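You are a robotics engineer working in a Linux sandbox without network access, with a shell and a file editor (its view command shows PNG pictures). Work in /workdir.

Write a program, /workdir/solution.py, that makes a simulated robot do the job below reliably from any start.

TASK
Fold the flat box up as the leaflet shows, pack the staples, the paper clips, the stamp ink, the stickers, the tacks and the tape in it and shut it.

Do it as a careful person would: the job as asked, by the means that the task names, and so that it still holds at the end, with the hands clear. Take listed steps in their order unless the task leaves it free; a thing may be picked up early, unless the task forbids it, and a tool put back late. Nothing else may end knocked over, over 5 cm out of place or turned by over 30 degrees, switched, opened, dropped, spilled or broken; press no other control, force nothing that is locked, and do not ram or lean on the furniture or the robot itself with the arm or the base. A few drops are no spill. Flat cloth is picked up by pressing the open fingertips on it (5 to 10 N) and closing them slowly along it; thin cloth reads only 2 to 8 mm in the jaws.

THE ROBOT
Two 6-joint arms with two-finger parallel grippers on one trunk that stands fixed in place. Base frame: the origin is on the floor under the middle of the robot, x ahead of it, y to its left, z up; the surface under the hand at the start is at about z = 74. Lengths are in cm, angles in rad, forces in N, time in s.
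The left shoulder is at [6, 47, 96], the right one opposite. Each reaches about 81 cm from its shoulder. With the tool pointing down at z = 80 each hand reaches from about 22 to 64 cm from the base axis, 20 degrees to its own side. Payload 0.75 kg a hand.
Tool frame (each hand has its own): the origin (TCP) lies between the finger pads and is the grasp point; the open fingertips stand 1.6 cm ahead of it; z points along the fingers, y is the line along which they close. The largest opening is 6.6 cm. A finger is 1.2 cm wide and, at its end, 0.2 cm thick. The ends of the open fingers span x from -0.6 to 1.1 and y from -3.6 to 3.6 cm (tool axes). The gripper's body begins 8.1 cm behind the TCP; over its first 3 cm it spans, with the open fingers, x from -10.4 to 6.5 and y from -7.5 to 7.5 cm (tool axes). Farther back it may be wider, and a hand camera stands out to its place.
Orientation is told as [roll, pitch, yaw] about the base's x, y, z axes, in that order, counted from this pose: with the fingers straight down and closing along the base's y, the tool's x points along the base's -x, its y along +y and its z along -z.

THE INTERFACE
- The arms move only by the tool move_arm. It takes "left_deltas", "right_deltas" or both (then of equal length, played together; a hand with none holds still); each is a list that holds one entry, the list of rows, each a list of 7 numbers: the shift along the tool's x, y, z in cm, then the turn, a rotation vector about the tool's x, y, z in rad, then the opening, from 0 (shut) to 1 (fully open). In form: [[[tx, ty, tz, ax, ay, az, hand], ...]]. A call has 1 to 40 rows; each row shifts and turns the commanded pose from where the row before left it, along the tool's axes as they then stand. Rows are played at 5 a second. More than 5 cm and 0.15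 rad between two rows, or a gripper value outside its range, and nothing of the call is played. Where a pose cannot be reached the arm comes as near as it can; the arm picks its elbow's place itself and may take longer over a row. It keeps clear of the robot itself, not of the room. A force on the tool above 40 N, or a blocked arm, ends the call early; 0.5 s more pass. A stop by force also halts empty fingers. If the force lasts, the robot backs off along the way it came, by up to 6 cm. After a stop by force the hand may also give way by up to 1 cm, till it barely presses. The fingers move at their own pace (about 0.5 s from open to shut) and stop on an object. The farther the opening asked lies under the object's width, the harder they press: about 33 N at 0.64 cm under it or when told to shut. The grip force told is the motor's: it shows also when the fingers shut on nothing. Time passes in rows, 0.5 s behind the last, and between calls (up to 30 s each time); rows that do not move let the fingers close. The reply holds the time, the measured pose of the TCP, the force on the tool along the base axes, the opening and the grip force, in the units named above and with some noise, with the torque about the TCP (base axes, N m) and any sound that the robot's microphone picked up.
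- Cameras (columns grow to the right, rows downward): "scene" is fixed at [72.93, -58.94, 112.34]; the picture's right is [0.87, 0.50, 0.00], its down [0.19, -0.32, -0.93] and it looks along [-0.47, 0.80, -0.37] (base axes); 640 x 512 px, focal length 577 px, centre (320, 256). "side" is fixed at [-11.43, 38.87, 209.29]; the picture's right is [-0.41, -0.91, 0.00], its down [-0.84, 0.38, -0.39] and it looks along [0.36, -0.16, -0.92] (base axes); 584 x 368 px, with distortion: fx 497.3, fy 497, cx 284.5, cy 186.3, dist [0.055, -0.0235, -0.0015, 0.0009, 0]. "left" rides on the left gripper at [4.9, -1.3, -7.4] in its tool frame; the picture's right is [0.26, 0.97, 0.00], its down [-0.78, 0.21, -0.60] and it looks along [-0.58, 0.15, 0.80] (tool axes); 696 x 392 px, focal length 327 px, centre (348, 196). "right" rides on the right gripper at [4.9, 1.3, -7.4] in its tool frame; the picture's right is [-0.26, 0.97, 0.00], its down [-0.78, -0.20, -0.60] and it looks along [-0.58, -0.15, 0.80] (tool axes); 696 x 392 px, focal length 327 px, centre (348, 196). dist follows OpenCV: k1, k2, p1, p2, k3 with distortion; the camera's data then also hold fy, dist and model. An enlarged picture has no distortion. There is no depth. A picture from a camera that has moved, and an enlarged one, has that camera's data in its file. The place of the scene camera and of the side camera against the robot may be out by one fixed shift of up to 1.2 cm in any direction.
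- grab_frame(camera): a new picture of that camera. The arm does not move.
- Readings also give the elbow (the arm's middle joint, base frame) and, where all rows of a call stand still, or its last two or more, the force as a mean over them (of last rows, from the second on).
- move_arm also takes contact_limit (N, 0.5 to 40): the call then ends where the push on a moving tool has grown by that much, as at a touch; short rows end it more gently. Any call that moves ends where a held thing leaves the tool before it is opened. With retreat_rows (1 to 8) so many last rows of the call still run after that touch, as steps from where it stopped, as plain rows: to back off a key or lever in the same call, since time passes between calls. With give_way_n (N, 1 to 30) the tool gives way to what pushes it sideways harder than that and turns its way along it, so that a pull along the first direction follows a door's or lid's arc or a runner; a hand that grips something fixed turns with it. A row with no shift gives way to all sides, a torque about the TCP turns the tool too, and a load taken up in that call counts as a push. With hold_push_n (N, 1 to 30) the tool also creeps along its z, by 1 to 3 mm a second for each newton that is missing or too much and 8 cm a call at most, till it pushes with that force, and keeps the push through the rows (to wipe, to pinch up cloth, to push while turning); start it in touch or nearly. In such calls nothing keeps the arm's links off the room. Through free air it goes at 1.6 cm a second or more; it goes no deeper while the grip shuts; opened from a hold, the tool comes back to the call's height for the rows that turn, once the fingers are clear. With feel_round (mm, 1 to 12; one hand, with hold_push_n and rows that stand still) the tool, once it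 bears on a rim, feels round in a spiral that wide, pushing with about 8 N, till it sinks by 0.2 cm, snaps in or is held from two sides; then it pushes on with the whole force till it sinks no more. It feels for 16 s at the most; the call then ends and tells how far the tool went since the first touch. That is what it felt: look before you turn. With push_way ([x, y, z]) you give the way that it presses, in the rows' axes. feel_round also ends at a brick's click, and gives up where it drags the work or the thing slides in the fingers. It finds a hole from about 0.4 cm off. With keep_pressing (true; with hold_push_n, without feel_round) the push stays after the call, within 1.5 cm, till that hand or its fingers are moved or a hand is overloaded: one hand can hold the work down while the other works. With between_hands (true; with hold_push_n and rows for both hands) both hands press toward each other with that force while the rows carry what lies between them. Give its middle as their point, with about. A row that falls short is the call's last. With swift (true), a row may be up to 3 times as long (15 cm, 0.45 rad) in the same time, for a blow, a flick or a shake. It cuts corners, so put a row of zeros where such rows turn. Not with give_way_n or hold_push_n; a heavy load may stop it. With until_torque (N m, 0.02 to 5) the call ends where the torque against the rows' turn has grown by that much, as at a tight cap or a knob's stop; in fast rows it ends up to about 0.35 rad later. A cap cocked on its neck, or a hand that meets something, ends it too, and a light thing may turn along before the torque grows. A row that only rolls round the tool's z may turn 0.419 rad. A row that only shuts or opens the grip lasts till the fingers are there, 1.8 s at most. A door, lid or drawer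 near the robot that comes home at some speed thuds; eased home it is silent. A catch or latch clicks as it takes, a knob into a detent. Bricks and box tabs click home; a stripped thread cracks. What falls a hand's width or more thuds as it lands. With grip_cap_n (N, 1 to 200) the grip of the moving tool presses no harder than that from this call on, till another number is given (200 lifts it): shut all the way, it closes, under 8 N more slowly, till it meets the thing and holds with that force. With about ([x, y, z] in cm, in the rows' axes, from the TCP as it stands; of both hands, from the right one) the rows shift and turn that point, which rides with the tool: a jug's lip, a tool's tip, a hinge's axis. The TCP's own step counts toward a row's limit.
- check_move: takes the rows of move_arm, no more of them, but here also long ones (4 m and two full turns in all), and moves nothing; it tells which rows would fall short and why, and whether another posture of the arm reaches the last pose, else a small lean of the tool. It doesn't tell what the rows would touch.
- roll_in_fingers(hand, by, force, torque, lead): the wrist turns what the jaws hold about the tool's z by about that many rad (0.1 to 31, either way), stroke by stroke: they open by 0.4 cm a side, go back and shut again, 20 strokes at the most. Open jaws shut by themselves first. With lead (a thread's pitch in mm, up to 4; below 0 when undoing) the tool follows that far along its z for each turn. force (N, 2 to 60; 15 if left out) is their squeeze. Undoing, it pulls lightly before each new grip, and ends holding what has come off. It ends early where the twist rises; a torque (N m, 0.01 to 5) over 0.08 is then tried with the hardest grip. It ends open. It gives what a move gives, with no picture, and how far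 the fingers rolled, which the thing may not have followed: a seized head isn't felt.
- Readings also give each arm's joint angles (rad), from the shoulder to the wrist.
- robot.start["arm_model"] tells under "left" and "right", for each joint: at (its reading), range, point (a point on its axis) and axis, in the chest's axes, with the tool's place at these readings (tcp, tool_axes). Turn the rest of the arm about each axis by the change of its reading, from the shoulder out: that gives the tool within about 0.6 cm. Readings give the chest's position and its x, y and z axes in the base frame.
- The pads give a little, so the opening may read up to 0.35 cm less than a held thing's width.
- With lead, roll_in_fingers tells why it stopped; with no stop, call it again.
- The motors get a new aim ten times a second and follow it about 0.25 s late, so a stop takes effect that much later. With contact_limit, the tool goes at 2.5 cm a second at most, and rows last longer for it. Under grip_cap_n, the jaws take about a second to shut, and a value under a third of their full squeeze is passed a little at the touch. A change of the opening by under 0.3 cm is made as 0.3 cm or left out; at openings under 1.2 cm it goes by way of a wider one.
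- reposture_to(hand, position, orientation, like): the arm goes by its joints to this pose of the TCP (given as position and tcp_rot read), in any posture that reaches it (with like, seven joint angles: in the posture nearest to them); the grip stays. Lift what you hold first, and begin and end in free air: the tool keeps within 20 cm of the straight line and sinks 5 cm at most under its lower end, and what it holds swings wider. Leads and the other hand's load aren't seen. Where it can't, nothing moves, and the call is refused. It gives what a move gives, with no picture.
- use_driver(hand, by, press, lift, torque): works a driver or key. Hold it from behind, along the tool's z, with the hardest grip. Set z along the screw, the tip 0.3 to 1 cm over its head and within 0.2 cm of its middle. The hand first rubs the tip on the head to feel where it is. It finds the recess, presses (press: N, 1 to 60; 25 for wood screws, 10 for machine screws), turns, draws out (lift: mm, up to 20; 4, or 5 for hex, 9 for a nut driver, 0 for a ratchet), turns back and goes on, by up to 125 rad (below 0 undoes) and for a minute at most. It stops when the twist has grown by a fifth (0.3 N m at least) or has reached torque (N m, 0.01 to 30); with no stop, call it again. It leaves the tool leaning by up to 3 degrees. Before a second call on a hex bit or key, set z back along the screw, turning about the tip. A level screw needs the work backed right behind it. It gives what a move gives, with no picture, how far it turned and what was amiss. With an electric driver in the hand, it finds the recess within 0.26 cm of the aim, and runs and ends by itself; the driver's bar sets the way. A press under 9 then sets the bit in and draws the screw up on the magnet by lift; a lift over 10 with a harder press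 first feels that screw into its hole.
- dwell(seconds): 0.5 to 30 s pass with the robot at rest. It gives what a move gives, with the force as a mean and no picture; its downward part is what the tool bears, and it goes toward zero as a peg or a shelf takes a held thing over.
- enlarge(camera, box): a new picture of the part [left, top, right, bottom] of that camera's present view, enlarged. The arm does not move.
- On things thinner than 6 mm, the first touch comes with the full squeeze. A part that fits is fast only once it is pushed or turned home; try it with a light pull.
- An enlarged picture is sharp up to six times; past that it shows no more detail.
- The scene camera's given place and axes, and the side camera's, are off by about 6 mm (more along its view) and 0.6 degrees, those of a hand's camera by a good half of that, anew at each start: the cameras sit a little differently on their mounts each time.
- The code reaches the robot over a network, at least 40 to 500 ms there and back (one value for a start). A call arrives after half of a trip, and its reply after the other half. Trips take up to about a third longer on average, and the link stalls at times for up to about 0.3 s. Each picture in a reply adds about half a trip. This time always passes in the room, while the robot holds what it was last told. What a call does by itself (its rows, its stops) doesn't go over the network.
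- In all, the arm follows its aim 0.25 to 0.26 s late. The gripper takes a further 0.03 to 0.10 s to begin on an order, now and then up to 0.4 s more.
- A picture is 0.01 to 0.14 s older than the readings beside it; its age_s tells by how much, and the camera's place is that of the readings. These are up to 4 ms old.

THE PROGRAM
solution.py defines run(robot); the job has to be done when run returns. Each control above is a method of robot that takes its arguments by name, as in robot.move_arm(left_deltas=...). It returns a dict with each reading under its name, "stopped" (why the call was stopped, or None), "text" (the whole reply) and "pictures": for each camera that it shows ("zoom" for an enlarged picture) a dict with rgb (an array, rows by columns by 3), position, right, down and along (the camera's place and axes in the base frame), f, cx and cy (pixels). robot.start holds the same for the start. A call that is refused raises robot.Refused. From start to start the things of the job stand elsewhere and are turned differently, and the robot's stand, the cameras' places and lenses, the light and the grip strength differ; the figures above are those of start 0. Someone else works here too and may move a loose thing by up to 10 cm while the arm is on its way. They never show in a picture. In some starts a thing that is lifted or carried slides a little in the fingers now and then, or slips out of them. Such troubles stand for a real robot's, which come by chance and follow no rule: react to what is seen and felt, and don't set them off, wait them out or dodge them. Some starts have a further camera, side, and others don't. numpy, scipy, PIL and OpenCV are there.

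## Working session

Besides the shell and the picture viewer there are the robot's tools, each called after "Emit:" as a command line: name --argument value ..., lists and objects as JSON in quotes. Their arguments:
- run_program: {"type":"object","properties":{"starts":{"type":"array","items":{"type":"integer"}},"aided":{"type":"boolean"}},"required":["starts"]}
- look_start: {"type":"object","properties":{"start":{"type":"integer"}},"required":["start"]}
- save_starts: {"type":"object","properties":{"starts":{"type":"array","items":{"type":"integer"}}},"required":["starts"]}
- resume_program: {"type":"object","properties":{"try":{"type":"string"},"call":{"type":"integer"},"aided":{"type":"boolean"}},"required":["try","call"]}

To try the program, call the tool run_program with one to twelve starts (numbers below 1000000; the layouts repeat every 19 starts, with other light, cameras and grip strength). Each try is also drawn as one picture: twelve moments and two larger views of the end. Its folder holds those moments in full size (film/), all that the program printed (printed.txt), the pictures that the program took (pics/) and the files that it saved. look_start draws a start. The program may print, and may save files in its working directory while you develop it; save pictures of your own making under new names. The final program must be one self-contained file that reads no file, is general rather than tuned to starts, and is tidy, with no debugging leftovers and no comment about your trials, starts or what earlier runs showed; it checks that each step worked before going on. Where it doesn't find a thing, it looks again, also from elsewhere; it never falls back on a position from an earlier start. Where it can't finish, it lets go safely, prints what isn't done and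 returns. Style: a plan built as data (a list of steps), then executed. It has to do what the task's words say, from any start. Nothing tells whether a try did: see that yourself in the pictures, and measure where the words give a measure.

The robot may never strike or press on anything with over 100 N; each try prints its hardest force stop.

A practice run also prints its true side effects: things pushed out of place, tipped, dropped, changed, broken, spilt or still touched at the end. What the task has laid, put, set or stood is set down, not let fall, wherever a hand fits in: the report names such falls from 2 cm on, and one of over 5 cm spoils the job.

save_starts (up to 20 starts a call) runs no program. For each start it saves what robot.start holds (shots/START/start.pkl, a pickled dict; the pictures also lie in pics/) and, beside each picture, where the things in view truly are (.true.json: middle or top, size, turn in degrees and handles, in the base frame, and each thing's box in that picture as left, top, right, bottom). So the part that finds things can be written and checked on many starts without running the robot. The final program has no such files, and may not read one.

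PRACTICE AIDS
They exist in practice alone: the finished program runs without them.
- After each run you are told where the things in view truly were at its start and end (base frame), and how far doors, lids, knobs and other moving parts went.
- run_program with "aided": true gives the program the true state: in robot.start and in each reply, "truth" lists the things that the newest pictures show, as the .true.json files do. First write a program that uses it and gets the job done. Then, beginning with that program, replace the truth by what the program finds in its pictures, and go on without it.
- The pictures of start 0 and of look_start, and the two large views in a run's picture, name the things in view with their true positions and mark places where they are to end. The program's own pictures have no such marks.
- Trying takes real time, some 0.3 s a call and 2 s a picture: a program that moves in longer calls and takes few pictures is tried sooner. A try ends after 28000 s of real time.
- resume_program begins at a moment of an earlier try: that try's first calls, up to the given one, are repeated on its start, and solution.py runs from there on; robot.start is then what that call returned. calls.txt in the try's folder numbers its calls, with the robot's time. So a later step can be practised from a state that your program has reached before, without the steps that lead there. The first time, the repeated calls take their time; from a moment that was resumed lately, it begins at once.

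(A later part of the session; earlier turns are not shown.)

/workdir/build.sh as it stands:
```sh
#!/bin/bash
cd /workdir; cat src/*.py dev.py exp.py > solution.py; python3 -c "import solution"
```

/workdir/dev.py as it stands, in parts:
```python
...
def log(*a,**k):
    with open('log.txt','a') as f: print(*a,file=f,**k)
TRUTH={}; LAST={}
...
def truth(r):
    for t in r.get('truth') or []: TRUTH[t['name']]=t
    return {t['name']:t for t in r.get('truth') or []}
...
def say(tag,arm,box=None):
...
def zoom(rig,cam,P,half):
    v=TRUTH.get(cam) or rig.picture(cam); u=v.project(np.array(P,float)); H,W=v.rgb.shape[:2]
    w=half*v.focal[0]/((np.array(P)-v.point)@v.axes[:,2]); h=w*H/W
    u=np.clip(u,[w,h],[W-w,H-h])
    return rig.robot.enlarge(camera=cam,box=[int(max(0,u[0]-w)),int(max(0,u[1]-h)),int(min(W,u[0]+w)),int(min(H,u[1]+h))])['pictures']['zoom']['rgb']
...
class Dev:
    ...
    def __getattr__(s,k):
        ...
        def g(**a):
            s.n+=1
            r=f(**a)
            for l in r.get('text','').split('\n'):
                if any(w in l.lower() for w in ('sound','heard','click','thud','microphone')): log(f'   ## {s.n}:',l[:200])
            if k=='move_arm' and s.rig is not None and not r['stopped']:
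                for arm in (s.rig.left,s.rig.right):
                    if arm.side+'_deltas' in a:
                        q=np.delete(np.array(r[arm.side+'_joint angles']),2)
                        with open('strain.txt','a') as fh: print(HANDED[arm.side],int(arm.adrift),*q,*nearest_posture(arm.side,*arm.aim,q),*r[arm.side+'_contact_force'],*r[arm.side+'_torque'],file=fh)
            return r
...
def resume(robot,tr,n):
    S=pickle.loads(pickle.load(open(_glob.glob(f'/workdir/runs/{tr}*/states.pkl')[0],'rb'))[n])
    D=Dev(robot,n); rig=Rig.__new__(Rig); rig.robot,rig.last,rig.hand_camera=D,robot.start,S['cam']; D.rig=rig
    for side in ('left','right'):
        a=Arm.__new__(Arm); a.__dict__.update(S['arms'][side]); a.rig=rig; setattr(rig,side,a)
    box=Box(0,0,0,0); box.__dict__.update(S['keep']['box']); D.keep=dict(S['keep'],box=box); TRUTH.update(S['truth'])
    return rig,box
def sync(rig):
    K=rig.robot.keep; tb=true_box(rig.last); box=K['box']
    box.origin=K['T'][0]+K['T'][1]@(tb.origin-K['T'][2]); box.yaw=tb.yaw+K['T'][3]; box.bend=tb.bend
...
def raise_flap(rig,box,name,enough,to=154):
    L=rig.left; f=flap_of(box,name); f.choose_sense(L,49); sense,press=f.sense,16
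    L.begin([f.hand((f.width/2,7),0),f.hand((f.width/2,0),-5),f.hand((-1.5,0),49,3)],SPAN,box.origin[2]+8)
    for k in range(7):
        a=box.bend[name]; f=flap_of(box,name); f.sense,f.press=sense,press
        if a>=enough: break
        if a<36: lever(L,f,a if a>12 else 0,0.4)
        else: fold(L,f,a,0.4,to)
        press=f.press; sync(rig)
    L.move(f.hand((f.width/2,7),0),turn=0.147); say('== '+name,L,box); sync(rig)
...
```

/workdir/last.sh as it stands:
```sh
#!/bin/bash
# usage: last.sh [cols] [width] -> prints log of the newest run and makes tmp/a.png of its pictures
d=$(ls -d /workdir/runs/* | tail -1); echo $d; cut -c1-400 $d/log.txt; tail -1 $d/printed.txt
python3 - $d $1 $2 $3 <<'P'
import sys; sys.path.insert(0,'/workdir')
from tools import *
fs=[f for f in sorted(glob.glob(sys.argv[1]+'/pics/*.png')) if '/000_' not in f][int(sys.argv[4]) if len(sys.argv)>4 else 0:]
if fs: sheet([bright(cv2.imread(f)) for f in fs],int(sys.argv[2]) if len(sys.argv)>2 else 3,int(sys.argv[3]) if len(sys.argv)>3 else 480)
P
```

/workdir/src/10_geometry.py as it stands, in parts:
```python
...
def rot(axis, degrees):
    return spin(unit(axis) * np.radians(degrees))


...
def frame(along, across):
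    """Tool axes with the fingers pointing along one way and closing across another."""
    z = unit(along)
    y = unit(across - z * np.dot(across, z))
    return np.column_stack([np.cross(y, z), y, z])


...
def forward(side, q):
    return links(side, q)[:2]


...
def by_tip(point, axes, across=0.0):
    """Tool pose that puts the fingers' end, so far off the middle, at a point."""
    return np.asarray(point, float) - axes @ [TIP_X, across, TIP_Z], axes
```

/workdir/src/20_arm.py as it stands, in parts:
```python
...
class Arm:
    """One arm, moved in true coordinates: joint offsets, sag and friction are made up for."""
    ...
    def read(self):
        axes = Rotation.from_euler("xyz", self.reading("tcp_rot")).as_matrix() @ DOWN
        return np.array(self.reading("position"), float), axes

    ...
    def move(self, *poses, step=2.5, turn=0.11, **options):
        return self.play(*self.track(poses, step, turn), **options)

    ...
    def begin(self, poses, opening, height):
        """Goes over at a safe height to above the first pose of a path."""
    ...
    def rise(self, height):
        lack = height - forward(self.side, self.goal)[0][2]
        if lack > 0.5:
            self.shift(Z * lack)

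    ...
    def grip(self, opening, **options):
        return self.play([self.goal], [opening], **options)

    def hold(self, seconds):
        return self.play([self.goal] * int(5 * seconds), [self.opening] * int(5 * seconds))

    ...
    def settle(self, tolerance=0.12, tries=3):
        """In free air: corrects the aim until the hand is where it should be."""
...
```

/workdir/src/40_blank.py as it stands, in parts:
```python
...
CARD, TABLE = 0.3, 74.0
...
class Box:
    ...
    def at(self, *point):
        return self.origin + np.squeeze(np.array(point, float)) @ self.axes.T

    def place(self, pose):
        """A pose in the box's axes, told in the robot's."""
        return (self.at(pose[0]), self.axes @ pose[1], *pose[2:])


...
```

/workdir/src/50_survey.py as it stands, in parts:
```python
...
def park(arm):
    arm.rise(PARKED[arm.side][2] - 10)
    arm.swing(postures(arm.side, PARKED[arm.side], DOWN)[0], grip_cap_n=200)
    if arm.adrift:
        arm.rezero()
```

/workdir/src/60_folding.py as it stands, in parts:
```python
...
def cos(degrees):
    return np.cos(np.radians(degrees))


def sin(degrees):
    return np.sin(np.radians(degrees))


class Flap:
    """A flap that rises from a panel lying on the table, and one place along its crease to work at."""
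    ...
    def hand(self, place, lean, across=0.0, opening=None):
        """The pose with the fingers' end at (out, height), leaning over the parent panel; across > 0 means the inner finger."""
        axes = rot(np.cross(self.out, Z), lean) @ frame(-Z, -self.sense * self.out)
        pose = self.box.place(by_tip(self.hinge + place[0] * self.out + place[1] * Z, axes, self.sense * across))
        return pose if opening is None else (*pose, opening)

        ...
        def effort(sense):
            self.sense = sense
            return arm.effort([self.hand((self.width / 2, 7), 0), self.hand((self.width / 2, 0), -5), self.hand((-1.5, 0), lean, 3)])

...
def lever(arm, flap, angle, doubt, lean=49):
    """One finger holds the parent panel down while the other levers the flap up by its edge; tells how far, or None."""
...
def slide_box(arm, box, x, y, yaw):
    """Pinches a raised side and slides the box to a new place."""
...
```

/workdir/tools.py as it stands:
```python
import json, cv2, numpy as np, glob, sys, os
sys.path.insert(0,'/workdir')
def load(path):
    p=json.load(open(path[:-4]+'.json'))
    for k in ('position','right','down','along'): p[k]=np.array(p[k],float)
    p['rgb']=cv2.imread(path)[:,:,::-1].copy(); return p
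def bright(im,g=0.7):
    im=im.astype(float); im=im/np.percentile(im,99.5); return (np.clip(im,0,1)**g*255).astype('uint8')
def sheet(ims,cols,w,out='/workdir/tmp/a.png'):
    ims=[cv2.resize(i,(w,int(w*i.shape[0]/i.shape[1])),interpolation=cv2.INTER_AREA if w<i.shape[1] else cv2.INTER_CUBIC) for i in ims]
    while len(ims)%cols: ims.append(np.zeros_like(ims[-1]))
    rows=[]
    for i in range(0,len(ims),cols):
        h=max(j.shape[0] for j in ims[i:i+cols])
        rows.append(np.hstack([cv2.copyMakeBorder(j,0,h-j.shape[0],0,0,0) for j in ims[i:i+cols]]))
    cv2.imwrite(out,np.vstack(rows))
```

View /workdir/tmp/a.png

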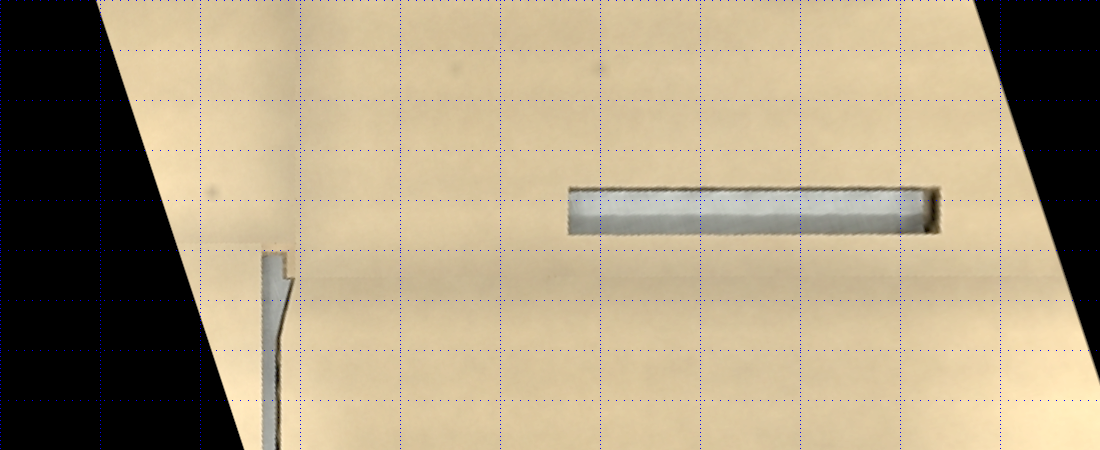

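```bash
cd /workdir && cat > exp.py <<'P'
def fine(tag,arm,box):
    say(tag,arm,box); log('      ',[TRUTH['flat box '+n]['now'] for n in ('front wall','wall top','inner wall')])
def run(robot):
    rig,box=resume(robot,'069',232); L,R=rig.left,rig.right; sync(rig)
    def pose(v,z,gap,lean=0): return (*box.place(by_tip((7,v,z),rot(X,-lean)@frame(-Z,Y))),gap)
    wall = Flap(box, (-5.5, -8.65), (0, -1), 5.4); wall.sense=-1
    R.move(wall.hand((0,8),-35,0,0),wall.hand((-0.45,6.3),-35,0,0)); R.settle(); fine('right above',R,box)
    L.move(pose(-8.35,2.0,2.0)); fine('left down',L,box)
    R.push=(-Z*10,0.0); R.move(wall.hand((-0.45,5.7),-35,0,0),step=0.3); fine('right press',R,box)
    for g in (4,7,12,20,200):
        L.grip(0,grip_cap_n=g); L.hold(0.6); fine(f'grip {g}',L,box)
    L.grip(2.0); fine('open',L,box)
    fine('right',R,box)
P
./build.sh
```

```text
(no output)
```

Emit:
resume_program --try "069_start11" --call 232 --aided true

```text
start 11: the program ran to its end; ended at 509 s after 17 calls; force stops 0; side effects: flat box front is still touched; picture: runs/073_start11/film.png
truly, at the start (base frame, cm): flat box middle [42.7, 23.6, 74.1], turned -3.0 degrees; staples middle [33.3, -20.1, 75.3], turned -22.0 degrees; flat box inside top [42.7, 23.8, 74.3], turned -3.0 degrees; paper clips middle [41.3, -23.9, 75.4], turned -29.0 degrees; stamp ink middle [36.6, -13.1, 75.7], turned -23.0 degrees; stickers middle [44.6, -16.8, 75.3], turned -27.0 degrees; tacks middle [39.9, -6.0, 75.4], turned -20.0 degrees; tape middle [47.9, -9.7, 75.3], turned -28.0 degrees; grey goods tray middle [40.6, -14.9, 74.6], turned -25.0 degrees; flat box left front ear middle [29.3, 13.0, 74.1], turned to -0.0 degrees (shut 90.0, open 0.0); flat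 box inner wall middle [41.8, 6.4, 74.1], turned to -0.0 degrees (shut 90.0, open 0.0); flat box wall top middle [41.9, 9.3, 74.1], turned to -0.0 degrees (shut 90.0, open 0.0); flat box front wall middle [42.1, 12.3, 74.1], turned to -0.0 degrees (shut 90.0, open 0.0); flat box left side middle [29.9, 24.3, 74.1], turned to 0.0 degrees (shut 90.0, open 0.0); flat box right front ear middle [54.9, 11.7, 74.1], turned to -0.0 degrees (shut 90.0, open 0.0); flat box left back ear middle [30.5, 35.5, 74.1], turned to 0.0 degrees (shut 90.0, open 0.0)
truly, at the end (base frame, cm): flat box middle [37.8, 24.8, 74.2], turned -2.0 degrees; staples middle [33.3, -20.1, 75.3], turned -22.0 degrees; flat box inside top [37.8, 25.0, 74.3], turned -2.0 degrees; paper clips middle [41.3, -23.9, 75.4], turned -29.0 degrees; stamp ink middle [36.6, -13.1, 75.7], turned -23.0 degrees; stickers middle [44.6, -16.8, 75.3], turned -27.0 degrees; tacks middle [39.9, -6.0, 75.4], turned -20.0 degrees; tape middle [47.9, -9.7, 75.3], turned -28.0 degrees; flat box wall top middle [37.5, 16.5, 79.6], turned to 69.7 degrees (shut 90.0, open 0.0); flat box inner wall middle [37.5, 16.9, 77.1], turned to 108.7 degrees (shut 90.0, open 0.0); flat box front wall middle [37.5, 16.2, 76.8], turned to 89.8 degrees (shut 90.0, open 0.0); flat box right side middle [48.0, 24.5, 76.8], turned to 89.0 degrees (shut 90.0, open 0.0); flat box left side middle [27.6, 25.2, 76.8], turned to 89.6 degrees (shut 90.0, open 0.0); flat box right back ear middle [45.3, 33.2, 76.9], turned to 84.2 degrees (shut 90.0, open 0.0); flat box left back ear middle [30.8, 33.6, 76.8], turned to 85.2 degrees (shut 90.0, open 0.0); flat box back wall middle [38.1, 36.2, 74.2], turned to -0.0 degrees (shut 90.0, open 0.0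)
truly, parts that move: flat box left front ear turns from 90 (shut) to 0 (open) degrees: -0 at the start, -0 to -0 on the way, -0 at the end; flat box inner wall turns from 90 (shut) to 0 (open) degrees: -0 at the start, -0 to 110.4 on the way, 108.7 at the end; flat box wall top turns from 90 (shut) to 0 (open) degrees: -0 at the start, -0 to 71.1 on the way, 69.7 at the end; flat box front wall turns from 90 (shut) to 0 (open) degrees: -0 at the start, -0 to 90.5 on the way, 89.8 at the end; flat box left side turns from 90 (shut) to 0 (open) degrees: 0 at the start, 0 to 89.8 on the way, 89.6 at the end; flat box right front ear turns from 90 (shut) to 0 (open) degrees: -0 at the start, -0 to -0 on the way, -0 at the end; flat box left back ear turns from 90 (shut) to 0 (open) degrees: 0 at the start, 0 to 85.3 on the way, 85.2 at the end; flat box right side turns from 90 (shut) to 0 (open) degrees: 89.7 at the start, 89 to 89.7 on the way, 89 at the end
```

```bash
cd /workdir && ./last.sh 2 500
```

```text
/workdir/runs/073_start11
#236 right above t=492 r tip=[-5.55 -8.16  6.27] miss=[-0.1  0.  -0. ] F=[ 2  4 -2] o=0.00/26 box=37.7,24.8,-2,0 WT=70 IW=109 FW=90 LS=90 RS=90 LBE=85 RBE=84
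       [89.8, 69.7, 108.7]
#237 left down t=493 l tip=[ 6.84 -8.24  1.9 ] miss=[-0.2  0.1 -0.1] F=[0 0 1] o=2.04/0 box=37.7,24.8,-2,0 
       [89.8, 69.7, 108.7]
#238 right press t=495 r tip=[-5.58 -8.33  5.95] miss=[-0.1 -0.1  0.2] F=[-2 -2 16] o=0.00/26 box=37.7,24.8,-2,0 WT=69
       [90.5, 68.8, 109.5]
#240 grip 4 t=498 l tip=[ 6.8  -8.16  1.78] miss=[-0.2  0.2 -0.2] F=[ 1 -1  4] o=0.89/11 box=37.7,24.8,-2,0 WT=70 IW=110
       [90.4, 69.8, 110.3]
#242 grip 7 t=500 l tip=[ 6.8  -8.16  1.78] miss=[-0.2  0.2 -0.2] F=[1 0 4] o=0.89/11 box=37.8,24.8,-2,0 
       [90.4, 70.0, 110.1]
#244 grip 12 t=503 l tip=[ 6.84 -8.19  1.78] miss=[-0.2  0.2 -0.2] F=[0 0 4] o=0.89/11 box=37.8,24.8,-2,0 
       [90.3, 70.2, 109.8]
#246 grip 20 t=506 l tip=[ 6.88 -8.17  1.78] miss=[-0.1  0.2 -0.2] F=[-1  0  6] o=0.85/19 box=37.8,24.8,-2,0 WT=71
       [90.2, 70.7, 109.4]
#248 grip 200 t=508 l tip=[ 6.88 -8.17  1.78] miss=[-0.1  0.2 -0.2] F=[-1  0  4] o=0.81/33 box=37.8,24.8,-2,0 IW=109
       [90.1, 70.8, 109.3]
#249 open t=509 l tip=[ 6.72 -8.05  1.73] miss=[-0.3  0.3 -0.3] F=[-2  2  1] o=2.04/0 box=37.8,24.8,-2,0 WT=70
       [89.8, 69.7, 108.7]
#249 right t=509 r tip=[-5.63 -8.38  5.78] miss=[-0.1 -0.2  0.1] F=[-1 -1 15] o=0.00/26 box=37.8,24.8,-2,0 
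       [89.8, 69.7, 108.7]
```

```bash
cd /workdir && cat > exp.py <<'P'
def fine(tag,arm,box):
    T=truth(arm.rig.last); say(tag,arm,box); log('      ',[T.get('flat box '+n,{}).get('now') for n in ('front wall','wall top','inner wall')], [k for k in arm.rig.last if not k.startswith(('left','right','chest'))] if tag=='open' else '')
def run(robot):
    rig,box=resume(robot,'069',232); L,R=rig.left,rig.right; sync(rig); park(R)
    def pose(u,z,gap,lean=0): return (*box.place(by_tip((u,-8.35,z),rot(X,-lean)@frame(-Z,Y))),gap)
    L.move(pose(0,9,3),pose(0,0.8,3)); L.settle(); L.grip(0); L.hold(1); fine('low pinch',L,box)
    L.move(pose(0,0.8,0,12),turn=0.05); fine('lean in',L,box)
    L.move(pose(0,0.8,0,-12),turn=0.05); fine('lean out',L,box)
    L.move(pose(0,0.8,0,0),turn=0.05); L.grip(3); fine('open',L,box); sync(rig)
    L.move(pose(0,3.5,3)); L.grip(0); fine('high pinch',L,box)
    L.push=(-Z*25,0.0); L.move(pose(0,3.4,0)); L.hold(1); fine('push',L,box); L.push=Arm.push
    L.move(pose(0,3.5,0)); L.move(pose(0,14,0)); fine('lifted',L,box)
    L.move(pose(0,14,0,-35)); fine('tilted',L,box)
    zoom(rig,'scene',box.at(0,-8,14),12)
P
./build.sh
```

```text
(no output)
```

Emit:
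resume_program --try "069_start11" --call 232 --aided true

```text
start 11: the program ran to its end; ended at 521 s after 19 calls; force stops 0; side effects: flat box front is still touched; flat box inner is still touched; picture: runs/074_start11/film.png
truly, at the start (base frame, cm): flat box middle [42.7, 23.6, 74.1], turned -3.0 degrees; staples middle [33.3, -20.1, 75.3], turned -22.0 degrees; flat box inside top [42.7, 23.8, 74.3], turned -3.0 degrees; paper clips middle [41.3, -23.9, 75.4], turned -29.0 degrees; stamp ink middle [36.6, -13.1, 75.7], turned -23.0 degrees; stickers middle [44.6, -16.8, 75.3], turned -27.0 degrees; tacks middle [39.9, -6.0, 75.4], turned -20.0 degrees; tape middle [47.9, -9.7, 75.3], turned -28.0 degrees; grey goods tray middle [40.6, -14.9, 74.6], turned -25.0 degrees; flat box left front ear middle [29.3, 13.0, 74.1], turned to -0.0 degrees (shut 90.0, open 0.0); flat box inner wall middle [41.8, 6.4, 74.1], turned to -0.0 degrees (shut 90.0, open 0.0); flat box wall top middle [41.9, 9.3, 74.1], turned to -0.0 degrees (shut 90.0, open 0.0); flat box front wall middle [42.1, 12.3, 74.1], turned to -0.0 degrees (shut 90.0, open 0.0); flat box left side middle [29.9, 24.3, 74.1], turned to 0.0 degrees (shut 90.0, open 0.0); flat box right front ear middle [54.9, 11.7, 74.1], turned to -0.0 degrees (shut 90.0, open 0.0); flat box left back ear middle [30.5, 35.5, 74.1], turned to 0.0 degrees (shut 90.0, open 0.0)
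truly, at the end (base frame, cm): flat box middle [38.1, 25.2, 89.5], turned -1.0 degrees; staples middle [33.3, -20.1, 75.3], turned -22.0 degrees; flat box inside top [38.1, 25.2, 89.7], turned -1.0 degrees; paper clips middle [41.3, -23.9, 75.4], turned -29.0 degrees; stamp ink middle [36.6, -13.1, 75.7], turned -23.0 degrees; stickers middle [44.6, -16.8, 75.3], turned -27.0 degrees; tacks middle [39.9, -6.0, 75.4], turned -20.0 degrees; tape middle [47.9, -9.7, 75.3], turned -28.0 degrees; flat box wall top middle [37.9, 15.3, 89.3], turned to 78.9 degrees (shut 90.0, open 0.0); flat box inner wall middle [37.9, 17.0, 87.3], turned to 101.5 degrees (shut 90.0, open 0.0); flat box front wall middle [37.9, 16.5, 86.8], turned to 89.7 degrees (shut 90.0, open 0.0); flat box left front ear middle [30.6, 17.0, 87.1], turned to 89.6 degrees (shut 90.0, open 0.0); flat box right side middle [48.3, 23.4, 91.6], turned to 89.3 degrees (shut 90.0, open 0.0); flat box left side middle [27.9, 24.0, 91.8], turned to 89.3 degrees (shut 90.0, open 0.0); flat box right back ear middle [45.6, 30.7, 96.4], turned to 84.1 degrees (shut 90.0, open 0.0); flat box left back ear middle [31.1, 31.0, 96.5], turned to 85.1 degrees (shut 90.0, open 0.0)
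truly, parts that move: flat box left front ear turns from 90 (shut) to 0 (open) degrees: -0 at the start, -0 to 89.6 on the way, 89.6 at the end; flat box inner wall turns from 90 (shut) to 0 (open) degrees: -0 at the start, -0 to 109.3 on the way, 101.5 at the end; flat box wall top turns from 90 (shut) to 0 (open) degrees: -0 at the start, -0 to 79.6 on the way, 78.9 at the end; flat box front wall turns from 90 (shut) to 0 (open) degrees: -0 at the start, -0 to 90.5 on the way, 89.7 at the end; flat box left side turns from 90 (shut) to 0 (open) degrees: 0 at the start, 0 to 89.8 on the way, 89.3 at the end; flat box right front ear turns from 90 (shut) to 0 (open) degrees: -0 at the start, -0 to -0 on the way, -0 at the end; flat box left back ear turns from 90 (shut) to 0 (open) degrees: 0 at the start, 0 to 85.3 on the way, 85.1 at the end; flat box right side turns from 90 (shut) to 0 (open) degrees: 89.7 at the start, 89.3 to 89.7 on the way, 89.3 at the end
```

```bash
cd /workdir && ./last.sh 2 640
```

```text
/workdir/runs/074_start11
#238 low pinch t=502 l tip=[-0.14 -8.32  0.62] miss=[-0.1  0.  -0.2] F=[-1  1  4] o=0.81/33 box=37.7,24.7,-2,0 FW=90 IW=103 WT=77 RS=89 LS=89 RBE=84 LBE=85
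       [89.7, 77.1, 103.3] 
   ## 239: heard: click, click
#239 lean in t=504 l tip=[ 0.17 -8.37  1.58] miss=[ 0.1 -0.   0.8] F=[-1 -1  8] o=1.04/33 box=37.9,24.8,-1,3 IW=101 WT=80 BW=3 >>heard: click, click
       [90.5, 79.6, 100.8] 
#240 lean out t=506 l tip=[ 0.16 -8.32  0.77] miss=[ 0.2  0.  -0. ] F=[-2  2  0] o=0.81/33 box=38.0,24.6,-2,11 BW=-2
       [89.7, 79.5, 100.9] 
#242 open t=510 l tip=[ 0.18 -8.29  0.86] miss=[0.2 0.1 0.1] F=[ 1 -2 -1] o=3.03/0 box=37.9,24.7,-1,0 IW=100 BW=-0
       [89.6, 79.4, 99.6] ['stopped', 'text', 't', 'truth', 'pictures']
#244 high pinch t=512 l tip=[ 0.13 -8.34  3.64] miss=[0.1 0.  0.1] F=[ 1 -1  2] o=0.85/34 box=37.9,24.8,-1,0 IW=101
       [89.7, 79.3, 101.1] 
#246 push t=515 l tip=[ 0.2  -8.28  3.61] miss=[0.2 0.1 0.2] F=[ 2 -2 21] o=0.85/33 box=38.0,24.8,-1,0 
       [90.3, 79.3, 101.1] 
#248 lifted t=518 l tip=[ 0.27 -8.25 13.9 ] miss=[ 0.3  0.1 -0.1] F=[ 0  0 -2] o=0.85/33 box=38.1,24.8,-1,1 BW=-2
       [89.7, 79.0, 101.4] 
#249 tilted t=520 l tip=[ 0.1  -8.45 13.71] miss=[ 0.1 -0.1 -0.3] F=[-2  4  0] o=0.85/33 box=38.1,25.2,-2,34 
       [89.7, 78.9, 101.5] 
```

```bash
cd /workdir && python3 - <<'P'
s=open('dev.py').read()
s=s.replace("if a<36: lever(L,f,a if a>12 else 0,0.4)","if a<30: lever(L,f,a if a>12 else 0,0.4)")
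s=s.replace("for k in range(7):\n        a=box.bend[name]","for k in range(6):\n        a=box.bend[name]")
open('dev.py','w').write(s)
P
cat > exp.py <<'P'
def run(robot):
    rig,box=resume(robot,'074',242); L,R=rig.left,rig.right; sync(rig)
    L.rise(box.origin[2]+10)
    raise_flap(rig,box,'right lid wing',89,164)
    raise_flap(rig,box,'left lid wing',89,164)
    raise_flap(rig,box,'lid flap',99,178)
P
./build.sh
```

```text
(no output)
```

Emit:
resume_program --try "074_start11" --call 242 --aided true

```text
start 11: the program crashed; ended at 590 s after 34 calls; force stops 0; side effects: none; picture: runs/075_start11/film.png
truly, at the start (base frame, cm): flat box middle [42.7, 23.6, 74.1], turned -3.0 degrees; staples middle [33.3, -20.1, 75.3], turned -22.0 degrees; flat box inside top [42.7, 23.8, 74.3], turned -3.0 degrees; paper clips middle [41.3, -23.9, 75.4], turned -29.0 degrees; stamp ink middle [36.6, -13.1, 75.7], turned -23.0 degrees; stickers middle [44.6, -16.8, 75.3], turned -27.0 degrees; tacks middle [39.9, -6.0, 75.4], turned -20.0 degrees; tape middle [47.9, -9.7, 75.3], turned -28.0 degrees; grey goods tray middle [40.6, -14.9, 74.6], turned -25.0 degrees; flat box left front ear middle [29.3, 13.0, 74.1], turned to -0.0 degrees (shut 90.0, open 0.0); flat box inner wall middle [41.8, 6.4, 74.1], turned to -0.0 degrees (shut 90.0, open 0.0); flat box wall top middle [41.9, 9.3, 74.1], turned to -0.0 degrees (shut 90.0, open 0.0); flat box front wall middle [42.1, 12.3, 74.1], turned to -0.0 degrees (shut 90.0, open 0.0); flat box left side middle [29.9, 24.3, 74.1], turned to 0.0 degrees (shut 90.0, open 0.0); flat box right front ear middle [54.9, 11.7, 74.1], turned to -0.0 degrees (shut 90.0, open 0.0); flat box left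 back ear middle [30.5, 35.5, 74.1], turned to 0.0 degrees (shut 90.0, open 0.0)
truly, at the end (base frame, cm): flat box middle [35.2, 23.9, 74.2], turned 5.0 degrees; staples middle [33.3, -20.1, 75.3], turned -22.0 degrees; flat box inside top [35.2, 24.1, 74.3], turned 5.0 degrees; paper clips middle [41.3, -23.9, 75.4], turned -29.0 degrees; stamp ink middle [36.6, -13.1, 75.7], turned -23.0 degrees; stickers middle [44.6, -16.8, 75.3], turned -27.0 degrees; tacks middle [39.9, -6.0, 75.4], turned -20.0 degrees; tape middle [47.9, -9.7, 75.3], turned -28.0 degrees; flat box left lid wing middle [21.5, 45.3, 74.2], turned to 0.6 degrees (shut 90.0, open 0.0); flat box lid middle [33.3, 46.0, 74.1], turned to 0.0 degrees (shut 90.0, open 0.0); flat box left back ear middle [27.2, 31.9, 76.8], turned to 85.0 degrees (shut 90.0, open 0.0); flat box lid flap middle [32.4, 56.3, 74.2], turned to 0.4 degrees (shut 90.0, open 0.0); flat box back wall middle [34.2, 35.2, 74.2], turned to -0.0 degrees (shut 90.0, open 0.0); flat box right lid wing middle [42.8, 47.1, 76.2], turned to 94.9 degrees (shut 90.0, open 0.0); flat box right back ear middle [41.7, 33.1, 76.8], turned to 84.1 degrees (shut 90.0, open 0.0); flat box left side middle [25.0, 23.1, 76.8], turned to 89.3 degrees (shut 90.0, open 0.0)
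truly, parts that move: flat box left front ear turns from 90 (shut) to 0 (open) degrees: -0 at the start, -0 to -0 on the way, -0 at the end; flat box inner wall turns from 90 (shut) to 0 (open) degrees: -0 at the start, -0 to 109.3 on the way, 99.6 at the end; flat box wall top turns from 90 (shut) to 0 (open) degrees: -0 at the start, -0 to 79.6 on the way, 79.4 at the end; flat box front wall turns from 90 (shut) to 0 (open) degrees: -0 at the start, -0 to 90.5 on the way, 89.6 at the end; flat box left side turns from 90 (shut) to 0 (open) degrees: 0 at the start, 0 to 89.8 on the way, 89.3 at the end; flat box right front ear turns from 90 (shut) to 0 (open) degrees: -0 at the start, -0 to -0 on the way, -0 at the end; flat box left back ear turns from 90 (shut) to 0 (open) degrees: 0 at the start, 0 to 85.3 on the way, 85 at the end; flat box right side turns from 90 (shut) to 0 (open) degrees: 89.7 at the start, 89.2 to 89.7 on the way, 89.2 at the end
Traceback (most recent call last):
  File "solution.py", line 893, in run
    raise_flap(rig,box,'left lid wing',89,164)
    ~~~~~~~~~~^^^^^^^^^^^^^^^^^^^^^^^^^^^^^^^^
  File "solution.py", line 874, in raise_flap
    L.begin([f.hand((f.width/2,7),0),f.hand((f.width/2,0),-5),f.hand((-1.5,0),49,3)],SPAN,box.origin[2]+8)
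    ~~~~~~~^^^^^^^^^^^^^^^^^^^^^^^^^^^^^^^^^^^^^^^^^^^^^^^^^^^^^^^^^^^^^^^^^^^^^^^^^^^^^^^^^^^^^^^^^^^^^^^
  File "solution.py", line 259, in begin
    self.rezero()
    ~~~~~~~~~~~^^
  File "solution.py", line 301, in rezero
    self.rig.last = self.rig.robot.reposture_to(hand=self.side, position=self.aim[0].tolist(), orientation=turned.tolist(),
                    ~~~~~~~~~~~~~~~~~~~~~~~~~~~^^^^^^^^^^^^^^^^^^^^^^^^^^^^^^^^^^^^^^^^^^^^^^^^^^^^^^^^^^^^^^^^^^^^^^^^^^^^
  File "solution.py", line 818, in g
    r=f(**a)
Refused: it found no way there; nothing moved
```

```bash
cd /workdir && ./last.sh 2 640
```

```text
/workdir/runs/075_start11
| press in=-0.9,0.51 o=5.85 t=-2 F=22 g=0 a=0 h=0.0 | shut in=-1.1,0.49 o=5.51 t=-3 F=23 g=8 a=0 h=-0.1 | tilt 59 in=-1.1,0.56 o=4.18 t=47 F=20 g=8 a=50 h=-0.8
| press in=-2.5,0.47 o=6.55 t=-2 F=23 g=0 a=23 h=0.2 STOP | shut in=-2.3,0.45 o=6.25 t=-2 F=23 g=6 a=23 h=0.3 STOP | tilt 102 in=-2.3,0.56 o=3.74 t=48 F=14 g=6 a=74 h=-0.6 STOP
| press in=-3.5,0.51 o=6.40 t=-3 F=26 g=0 a=39 h=0.1 STOP | over 155 in=-3.6,0.34 o=1.15 t=49 F=24 g=0 a=156 h=-0.2 STOP | held in=-3.6,0.38 o=0.89 t=49 F=22 g=0 a=162 h=-0.2 STOP | back in=-3.5,0.46 o=4.88 t=25 F=8 g=0 a=95 h=-0.2 STOP
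#274 == right lid wing t=587 l tip=[11.85 22.96  6.92] miss=[-0.1 -0.  -0.1] F=[-2  1  1] o=6.55/0 box=35.2,23.9,5,0 RW=95 RBE=84 RS=89 LBE=85
Refused: it found no way there; nothing moved
```

```bash
cd /workdir && python3 - <<'P'
s=open('dev.py').read()
s=s.replace("('sound','heard','click','thud','microphone')","('heard','out of reach','stopped')")
s=s.replace("""            for l in r.get('text','')""","""            if r.get('stopped'): log(f'   ## {s.n}: STOP',r['stopped'])
            for l in r.get('text','')""")
open('dev.py','w').write(s)
P
cat > exp.py <<'P'
def run(robot):
    rig,box=resume(robot,'075',274); L,R=rig.left,rig.right; sync(rig)
    slide_box(L,box,39.5,22,-6); say('== slid',L,box); sync(rig)
    raise_flap(rig,box,'left lid wing',89,164)
    raise_flap(rig,box,'lid flap',99,178)
P
./build.sh; grep -n "" runs/075*/calls.txt | sed -n 243,262p
```

```text
243:243 511.2 s move_arm
244:244 515.1 s move_arm
245:245 516.5 s move_arm
246:246 517.5 s move_arm
247:247 518.9 s move_arm
248:248 524.7 s move_arm
249:249 530.0 s move_arm
250:250 533.2 s move_arm
251:251 534.4 s move_arm
252:252 536.2 s move_arm
253:253 539.0 s move_arm
254:254 540.0 s move_arm
255:255 541.1 s move_arm
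256:256 542.1 s move_arm
257:257 543.1 s move_arm
258:258 544.5 s move_arm
259:259 550.3 s move_arm
260:260 555.3 s move_arm
261:261 558.5 s move_arm
262:262 559.7 s move_arm
```

Emit:
resume_program --try "075_start11" --call 274 --aided true

```text
start 11: the program ran to its end; ended at 741 s after 74 calls; force stops 1, the hardest at 44 N; side effects: none; picture: runs/076_start11/film.png
truly, at the start (base frame, cm): flat box middle [42.7, 23.6, 74.1], turned -3.0 degrees; staples middle [33.3, -20.1, 75.3], turned -22.0 degrees; flat box inside top [42.7, 23.8, 74.3], turned -3.0 degrees; paper clips middle [41.3, -23.9, 75.4], turned -29.0 degrees; stamp ink middle [36.6, -13.1, 75.7], turned -23.0 degrees; stickers middle [44.6, -16.8, 75.3], turned -27.0 degrees; tacks middle [39.9, -6.0, 75.4], turned -20.0 degrees; tape middle [47.9, -9.7, 75.3], turned -28.0 degrees; grey goods tray middle [40.6, -14.9, 74.6], turned -25.0 degrees; flat box left front ear middle [29.3, 13.0, 74.1], turned to -0.0 degrees (shut 90.0, open 0.0); flat box inner wall middle [41.8, 6.4, 74.1], turned to -0.0 degrees (shut 90.0, open 0.0); flat box wall top middle [41.9, 9.3, 74.1], turned to -0.0 degrees (shut 90.0, open 0.0); flat box front wall middle [42.1, 12.3, 74.1], turned to -0.0 degrees (shut 90.0, open 0.0); flat box left side middle [29.9, 24.3, 74.1], turned to 0.0 degrees (shut 90.0, open 0.0); flat box right front ear middle [54.9, 11.7, 74.1], turned to -0.0 degrees (shut 90.0, open 0.0); flat box left back ear middle [30.5, 35.5, 74.1], turned to 0.0 degrees (shut 90.0, open 0.0)
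truly, at the end (base frame, cm): flat box middle [39.1, 18.0, 74.2], turned -9.0 degrees; staples middle [33.3, -20.1, 75.3], turned -22.0 degrees; paper clips middle [41.3, -23.9, 75.4], turned -29.0 degrees; stamp ink middle [36.6, -13.1, 75.7], turned -23.0 degrees; stickers middle [44.6, -16.8, 75.3], turned -27.0 degrees; tacks middle [39.9, -6.0, 75.4], turned -20.0 degrees; tape middle [47.9, -9.7, 75.3], turned -28.0 degrees; flat box lid flap middle [43.9, 47.3, 76.3], turned to 102.8 degrees (shut 90.0, open 0.0); flat box lid middle [42.6, 39.8, 74.1], turned to 0.0 degrees (shut 90.0, open 0.0); flat box left lid wing middle [33.3, 41.7, 76.2], turned to 95.5 degrees (shut 90.0, open 0.0); flat box right lid wing middle [53.2, 38.4, 76.0], turned to 61.5 degrees (shut 90.0, open 0.0); flat box back wall middle [40.9, 29.1, 74.2], turned to -0.0 degrees (shut 90.0, open 0.0); flat box right back ear middle [47.6, 25.3, 76.8], turned to 83.9 degrees (shut 90.0, open 0.0); flat box left back ear middle [33.3, 27.6, 76.8], turned to 84.8 degrees (shut 90.0, open 0.0); flat box leaflet middle [70.3, 33.3, 87.3], turned -93.0 degrees; flat box right side middle [49.1, 16.3, 76.8], turned to 89.1 degrees (shut 90.0, open 0.0)
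truly, parts that move: flat box left front ear turns from 90 (shut) to 0 (open) degrees: -0 at the start, -0 to -0 on the way, -0 at the end; flat box inner wall turns from 90 (shut) to 0 (open) degrees: -0 at the start, -0 to 99.6 on the way, 99.6 at the end; flat box wall top turns from 90 (shut) to 0 (open) degrees: -0 at the start, -0 to 79.5 on the way, 79.5 at the end; flat box front wall turns from 90 (shut) to 0 (open) degrees: -0 at the start, -0 to 89.6 on the way, 89.6 at the end; flat box left side turns from 90 (shut) to 0 (open) degrees: 0 at the start, 0 to 89.4 on the way, 89.2 at the end; flat box right front ear turns from 90 (shut) to 0 (open) degrees: -0 at the start, -0 to -0 on the way, -0 at the end; flat box left back ear turns from 90 (shut) to 0 (open) degrees: 0 at the start, 0 to 85.2 on the way, 84.8 at the end; flat box right side turns from 90 (shut) to 0 (open) degrees: 89.3 at the start, 89.1 to 89.3 on the way, 89.1 at the end
```

```bash
cd /workdir && ./last.sh 2 640
```

```text
/workdir/runs/076_start11
#282 == slid t=594 l tip=[9.56 0.45 7.  ] miss=[-0.5  0.5 -1.4] F=[ 0  1 -1] o=3.00/0 box=38.8,22.0,-5,0 RS=89 RBE=84 WT=80 IW=100 FW=90 LBE=85 LS=89
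| press in=0.1,0.30 o=5.66 t=-1 F=37 g=0 a=0 h=0.0 | shut in=0.3,0.34 o=4.18 t=-3 F=24 g=9 a=0 h=0.1 | tilt 46 in=0.3,0.55 o=4.14 t=49 F=26 g=8 a=52 h=0.3
| press in=-2.2,0.32 o=6.51 t=-2 F=26 g=0 a=25 h=0.2 | shut in=-1.9,0.37 o=5.77 t=-3 F=19 g=8 a=26 h=0.5 | tilt 99 in=-0.9,0.62 o=3.07 t=50 F=8 g=3 a=100 h=0.5
| press in=-4.1,0.37 o=6.51 t=-2 F=28 g=0 a=55 h=0.2 | over 164 in=-3.8,0.52 o=1.44 t=28 F=15 g=1 a=161 h=0.3 | held in=-3.7,0.50 o=1.44 t=27 F=15 g=2 a=162 h=0.3 | back in=-3.8,0.49 o=4.96 t=16 F=14 g=0 a=96 h=0.3
#315 == left lid wing t=666 l tip=[-12.22  23.09   6.69] miss=[-0.2  0.1 -0.3] F=[ 1  0 -1] o=6.59/0 box=39.6,21.9,-8,0 LW=96 RW=62
| press in=-0.8,0.45 o=5.85 t=-2 F=24 g=1 a=0 h=0.0 | shut in=-0.8,0.40 o=5.18 t=-3 F=29 g=9 a=0 h=0.1 | tilt 56 in=-0.8,0.51 o=4.59 t=48 F=28 g=10 a=56 h=-0.1
| press in=-2.9,0.48 o=6.40 t=-2 F=20 g=0 a=28 h=-0.2 | shut in=-2.5,0.46 o=6.25 t=-2 F=21 g=5 a=30 h=0.1 | tilt 115 in=-2.3,0.58 o=2.85 t=48 F=10 g=0 a=116 h=0.2
| press in=-4.9,0.48 o=6.55 t=-2 F=24 g=0 a=65 h=0.1 | over 178 in=-4.5,0.85 o=1.48 t=0 F=25 g=12 a=172 h=0.1 | held in=-4.5,0.89 o=1.48 t=0 F=25 g=12 a=172 h=0.1 | back in=-5.1,0.51 o=4.85 t=11 F=4 g=1 a=121 h=0.3
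#348 == lid flap t=741 l tip=[-0.04 32.65  7.23] miss=[-0.  -0.   0.2] F=[-1  0 -1] o=6.55/0 box=39.1,18.0,-9,0 FLAP=103
```

```bash
cd /workdir && ls runs/076*/film; cat runs/076*/printed.txt | head; sed -n 274,318p runs/076*/calls.txt | tr '\n' ';'
```

```text
00_508s.png
01_536s.png
02_536s.png
03_565s.png
04_597s.png
05_597s.png
06_633s.png
07_633s.png
08_666s.png
09_706s.png
10_706s.png
11_741s.png
274 582.0 s move_arm;275 583.0 s move_arm;276 585.2 s move_arm;277 586.3 s reposture_to;278 587.7 s move_arm;279 589.1 s move_arm;280 591.5 s move_arm;281 592.8 s move_arm;282 594.2 s move_arm;283 597.2 s move_arm;284 599.1 s move_arm;285 600.1 s move_arm;286 601.1 s move_arm;287 602.1 s move_arm;288 603.5 s move_arm;289 609.3 s move_arm;290 613.2 s move_arm;291 616.4 s move_arm;292 618.1 s move_arm;293 619.8 s move_arm;294 621.6 s move_arm;295 622.6 s move_arm;296 623.6 s move_arm;297 624.6 s move_arm;298 625.7 s move_arm;299 627.1 s move_arm;300 632.9 s move_arm;301 636.9 s move_arm;302 640.1 s move_arm;303 641.8 s move_arm;304 643.4 s move_arm;305 645.3 s move_arm;306 646.5 s move_arm;307 647.5 s move_arm;308 648.7 s move_arm;309 649.7 s move_arm;310 651.1 s move_arm;311 654.7 s move_arm;312 661.6 s move_arm;313 663.8 s move_arm;314 665.4 s move_arm;315 666.4 s move_arm;316 670.2 s move_arm;317 671.6 s move_arm;318 672.6 s move_arm;
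```

View /workdir/runs/076_start11/film.png

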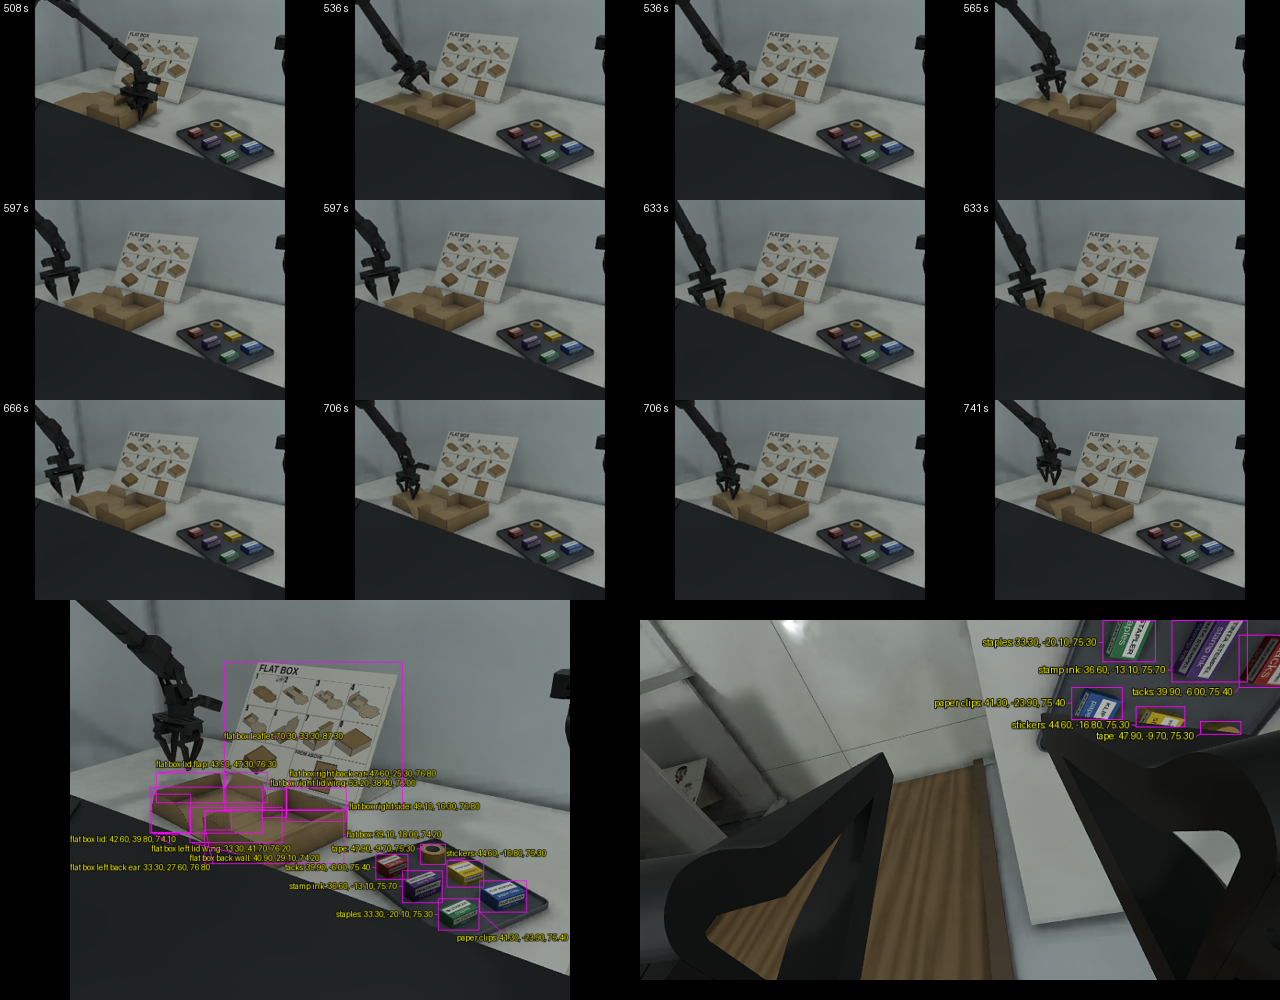

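```bash
cd /workdir && cat >> src/65_front.py <<'P'
# ---------------------------------------------------------------- the lid

def on_lid(wall, bend, along, depth=0.0):
    """Where a spot is (y, z) that lies so far along the lid from its crease and so far off its middle plane, inwards."""
    way = wall + bend
    return np.array([8.65 + 5.4 * cos(wall) + along * cos(way) - depth * sin(way),
                     CARD / 2 + 5.4 * sin(wall) + along * sin(way) + depth * cos(way)])
P
cat > exp.py <<'P'
def run(robot):
    rig,box=resume(robot,'076',348); L,R=rig.left,rig.right; sync(rig)
    L.trim[:]=0
    raise_flap(rig,box,'right lid wing',89,164)
    L.rise(box.origin[2]+10)
    def hold(k,back=0): 
        ax=rot(X,40)@frame(-Z,k*X); return box.place(by_tip(np.array([-10.15,-2.5,3.4])-back*ax[:,2],ax))
    k=min((1,-1),key=lambda k:R.effort([hold(k,5),hold(k)])); log(k,hold(k)[1][:,0])
    R.begin([hold(k,5),hold(k)],3.5,box.origin[2]+10); R.move(hold(k,5),hold(k)); R.grip(0); say('== right holds',R,box); sync(rig)
    def lift(a,j): return box.place(by_tip((0,*on_lid(a*0.7,a*0.3,16.4,2.0)),rot(X,a*0.85+5)@frame(-Z,j*Y)))
    j=min((1,-1),key=lambda j:L.effort([lift(a,j) for a in (0,30,58)])); log(j)
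    L.begin([lift(a,j) for a in (0,30,58)],4,box.origin[2]+10); L.move(lift(0,j)); L.grip(0); say('pinch',L,box)
    L.move(*[lift(a,j) for a in np.linspace(0,58,12)[1:]]); say('lifted',L,box); L.hold(3); say('held',L,box)
    L.move(*[lift(a,j) for a in (50,42,36)]); L.grip(4); say('released',L,box)
    p,ax=forward('left',L.goal); L.move((p-4*ax[:,2]+Z*2,ax)); say('== away',L,box); zoom(rig,'scene',box.at(0,12,8),25)
P
./build.sh
```

```text
(no output)
```

Emit:
resume_program --try "076_start11" --call 348 --aided true

```text
start 11: the program ran to its end; ended at 794 s after 25 calls; force stops 0; side effects: flat box left side is still touched; picture: runs/077_start11/film.png
truly, at the start (base frame, cm): flat box middle [42.7, 23.6, 74.1], turned -3.0 degrees; staples middle [33.3, -20.1, 75.3], turned -22.0 degrees; flat box inside top [42.7, 23.8, 74.3], turned -3.0 degrees; paper clips middle [41.3, -23.9, 75.4], turned -29.0 degrees; stamp ink middle [36.6, -13.1, 75.7], turned -23.0 degrees; stickers middle [44.6, -16.8, 75.3], turned -27.0 degrees; tacks middle [39.9, -6.0, 75.4], turned -20.0 degrees; tape middle [47.9, -9.7, 75.3], turned -28.0 degrees; grey goods tray middle [40.6, -14.9, 74.6], turned -25.0 degrees; flat box left front ear middle [29.3, 13.0, 74.1], turned to -0.0 degrees (shut 90.0, open 0.0); flat box inner wall middle [41.8, 6.4, 74.1], turned to -0.0 degrees (shut 90.0, open 0.0); flat box wall top middle [41.9, 9.3, 74.1], turned to -0.0 degrees (shut 90.0, open 0.0); flat box front wall middle [42.1, 12.3, 74.1], turned to -0.0 degrees (shut 90.0, open 0.0); flat box left side middle [29.9, 24.3, 74.1], turned to 0.0 degrees (shut 90.0, open 0.0); flat box right front ear middle [54.9, 11.7, 74.1], turned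 to -0.0 degrees (shut 90.0, open 0.0); flat box left back ear middle [30.5, 35.5, 74.1], turned to 0.0 degrees (shut 90.0, open 0.0)
truly, at the end (base frame, cm): flat box middle [38.1, 18.2, 74.1], turned -8.0 degrees; staples middle [33.3, -20.1, 75.3], turned -22.0 degrees; flat box inside top [38.1, 18.4, 74.3], turned -8.0 degrees; paper clips middle [41.3, -23.9, 75.4], turned -29.0 degrees; stamp ink middle [36.6, -13.1, 75.7], turned -23.0 degrees; stickers middle [44.6, -16.8, 75.3], turned -27.0 degrees; tacks middle [39.9, -6.0, 75.4], turned -20.0 degrees; tape middle [47.9, -9.7, 75.3], turned -28.0 degrees; flat box left side middle [28.1, 19.7, 76.8], turned to 90.2 degrees (shut 90.0, open 0.0); flat box inner wall middle [37.0, 10.3, 77.0], turned to 99.5 degrees (shut 90.0, open 0.0); flat box wall top middle [36.9, 9.9, 79.5], turned to 79.6 degrees (shut 90.0, open 0.0); flat box front wall middle [36.9, 9.6, 76.8], turned to 89.6 degrees (shut 90.0, open 0.0); flat box left back ear middle [32.2, 27.7, 76.8], turned to 86.0 degrees (shut 90.0, open 0.0); flat box lid flap middle [42.4, 47.6, 79.5], turned to 90.6 degrees (shut 90.0, open 0.0); flat box lid middle [41.3, 39.9, 76.2], turned to -2.4 degrees (shut 90.0, open 0.0); flat box right lid wing middle [50.6, 38.6, 78.3], turned to 99.6 degrees (shut 90.0, open 0.0)
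truly, parts that move: flat box left front ear turns from 90 (shut) to 0 (open) degrees: -0 at the start, -0 to -0 on the way, -0 at the end; flat box inner wall turns from 90 (shut) to 0 (open) degrees: -0 at the start, -0 to 99.6 on the way, 99.5 at the end; flat box wall top turns from 90 (shut) to 0 (open) degrees: -0 at the start, -0 to 79.6 on the way, 79.6 at the end; flat box front wall turns from 90 (shut) to 0 (open) degrees: -0 at the start, -0 to 89.6 on the way, 89.6 at the end; flat box left side turns from 90 (shut) to 0 (open) degrees: 0 at the start, 0 to 90.2 on the way, 90.2 at the end; flat box right front ear turns from 90 (shut) to 0 (open) degrees: -0 at the start, -0 to -0 on the way, -0 at the end; flat box left back ear turns from 90 (shut) to 0 (open) degrees: 0 at the start, 0 to 86.6 on the way, 86 at the end; flat box right lid wing turns from 90 (shut) to 0 (open) degrees: 61.9 at the start, 61.5 to 168.6 on the way, 99.6 at the end
```

```bash
cd /workdir && ./last.sh 2 640
```

```text
/workdir/runs/077_start11
| press in=-4.8,0.51 o=6.47 t=-2 F=22 g=0 a=62 h=0.2 | over 164 in=-4.9,0.46 o=1.70 t=17 F=22 g=0 a=169 h=-0.3 | held in=-4.9,0.45 o=1.74 t=17 F=22 g=0 a=168 h=-0.3 | back in=-5.1,0.47 o=5.07 t=9 F=16 g=0 a=100 h=-0.3
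#359 == right lid wing t=767 l tip=[11.85 22.9   6.93] miss=[-0.1 -0.1 -0.1] F=[-3  1  0] o=6.55/0 box=38.2,18.0,-8,0 RW=100 FLAP=103 RBE=84 LW=95 RS=89
-1 [-0.11 -0.76 -0.64]
#363 == right holds t=775 r tip=[-10.2   -2.47   3.37] miss=[-0.1  0.  -0. ] F=[ 0 -3  2] o=0.18/32 box=38.2,18.1,-8,0 LS=90 IW=100 WT=80 FW=90 LBE=85
1
#366 pinch t=781 l tip=[-0.13 30.32  1.97] miss=[-0.1 -0.1 -0.2] F=[-1 -2  4] o=0.18/33 box=38.2,18.2,-8,0 FLAP=94
#367 lifted t=784 l tip=[-0.06 20.15 18.64] miss=[0.  0.4 0. ] F=[-1  3  0] o=0.18/34 box=38.2,18.1,-9,1 FLAP=88 LID=14 LBE=86
#368 held t=788 l tip=[-0.06 20.11 18.68] miss=[0.  0.4 0.1] F=[-1  3  1] o=0.18/33 box=38.2,18.1,-9,0 
#370 released t=791 l tip=[-0.19 25.7  13.62] miss=[-0.2  0.1 -0.1] F=[ 1  0 -1] o=4.00/0 box=38.1,18.2,-8,0 FLAP=91 LID=-2
#371 == away t=793 l tip=[-0.1  23.29 18.75] miss=[-0.1  0.  -0.2] F=[ 0  0 -1] o=4.00/0 box=38.1,18.2,-8,0 
```

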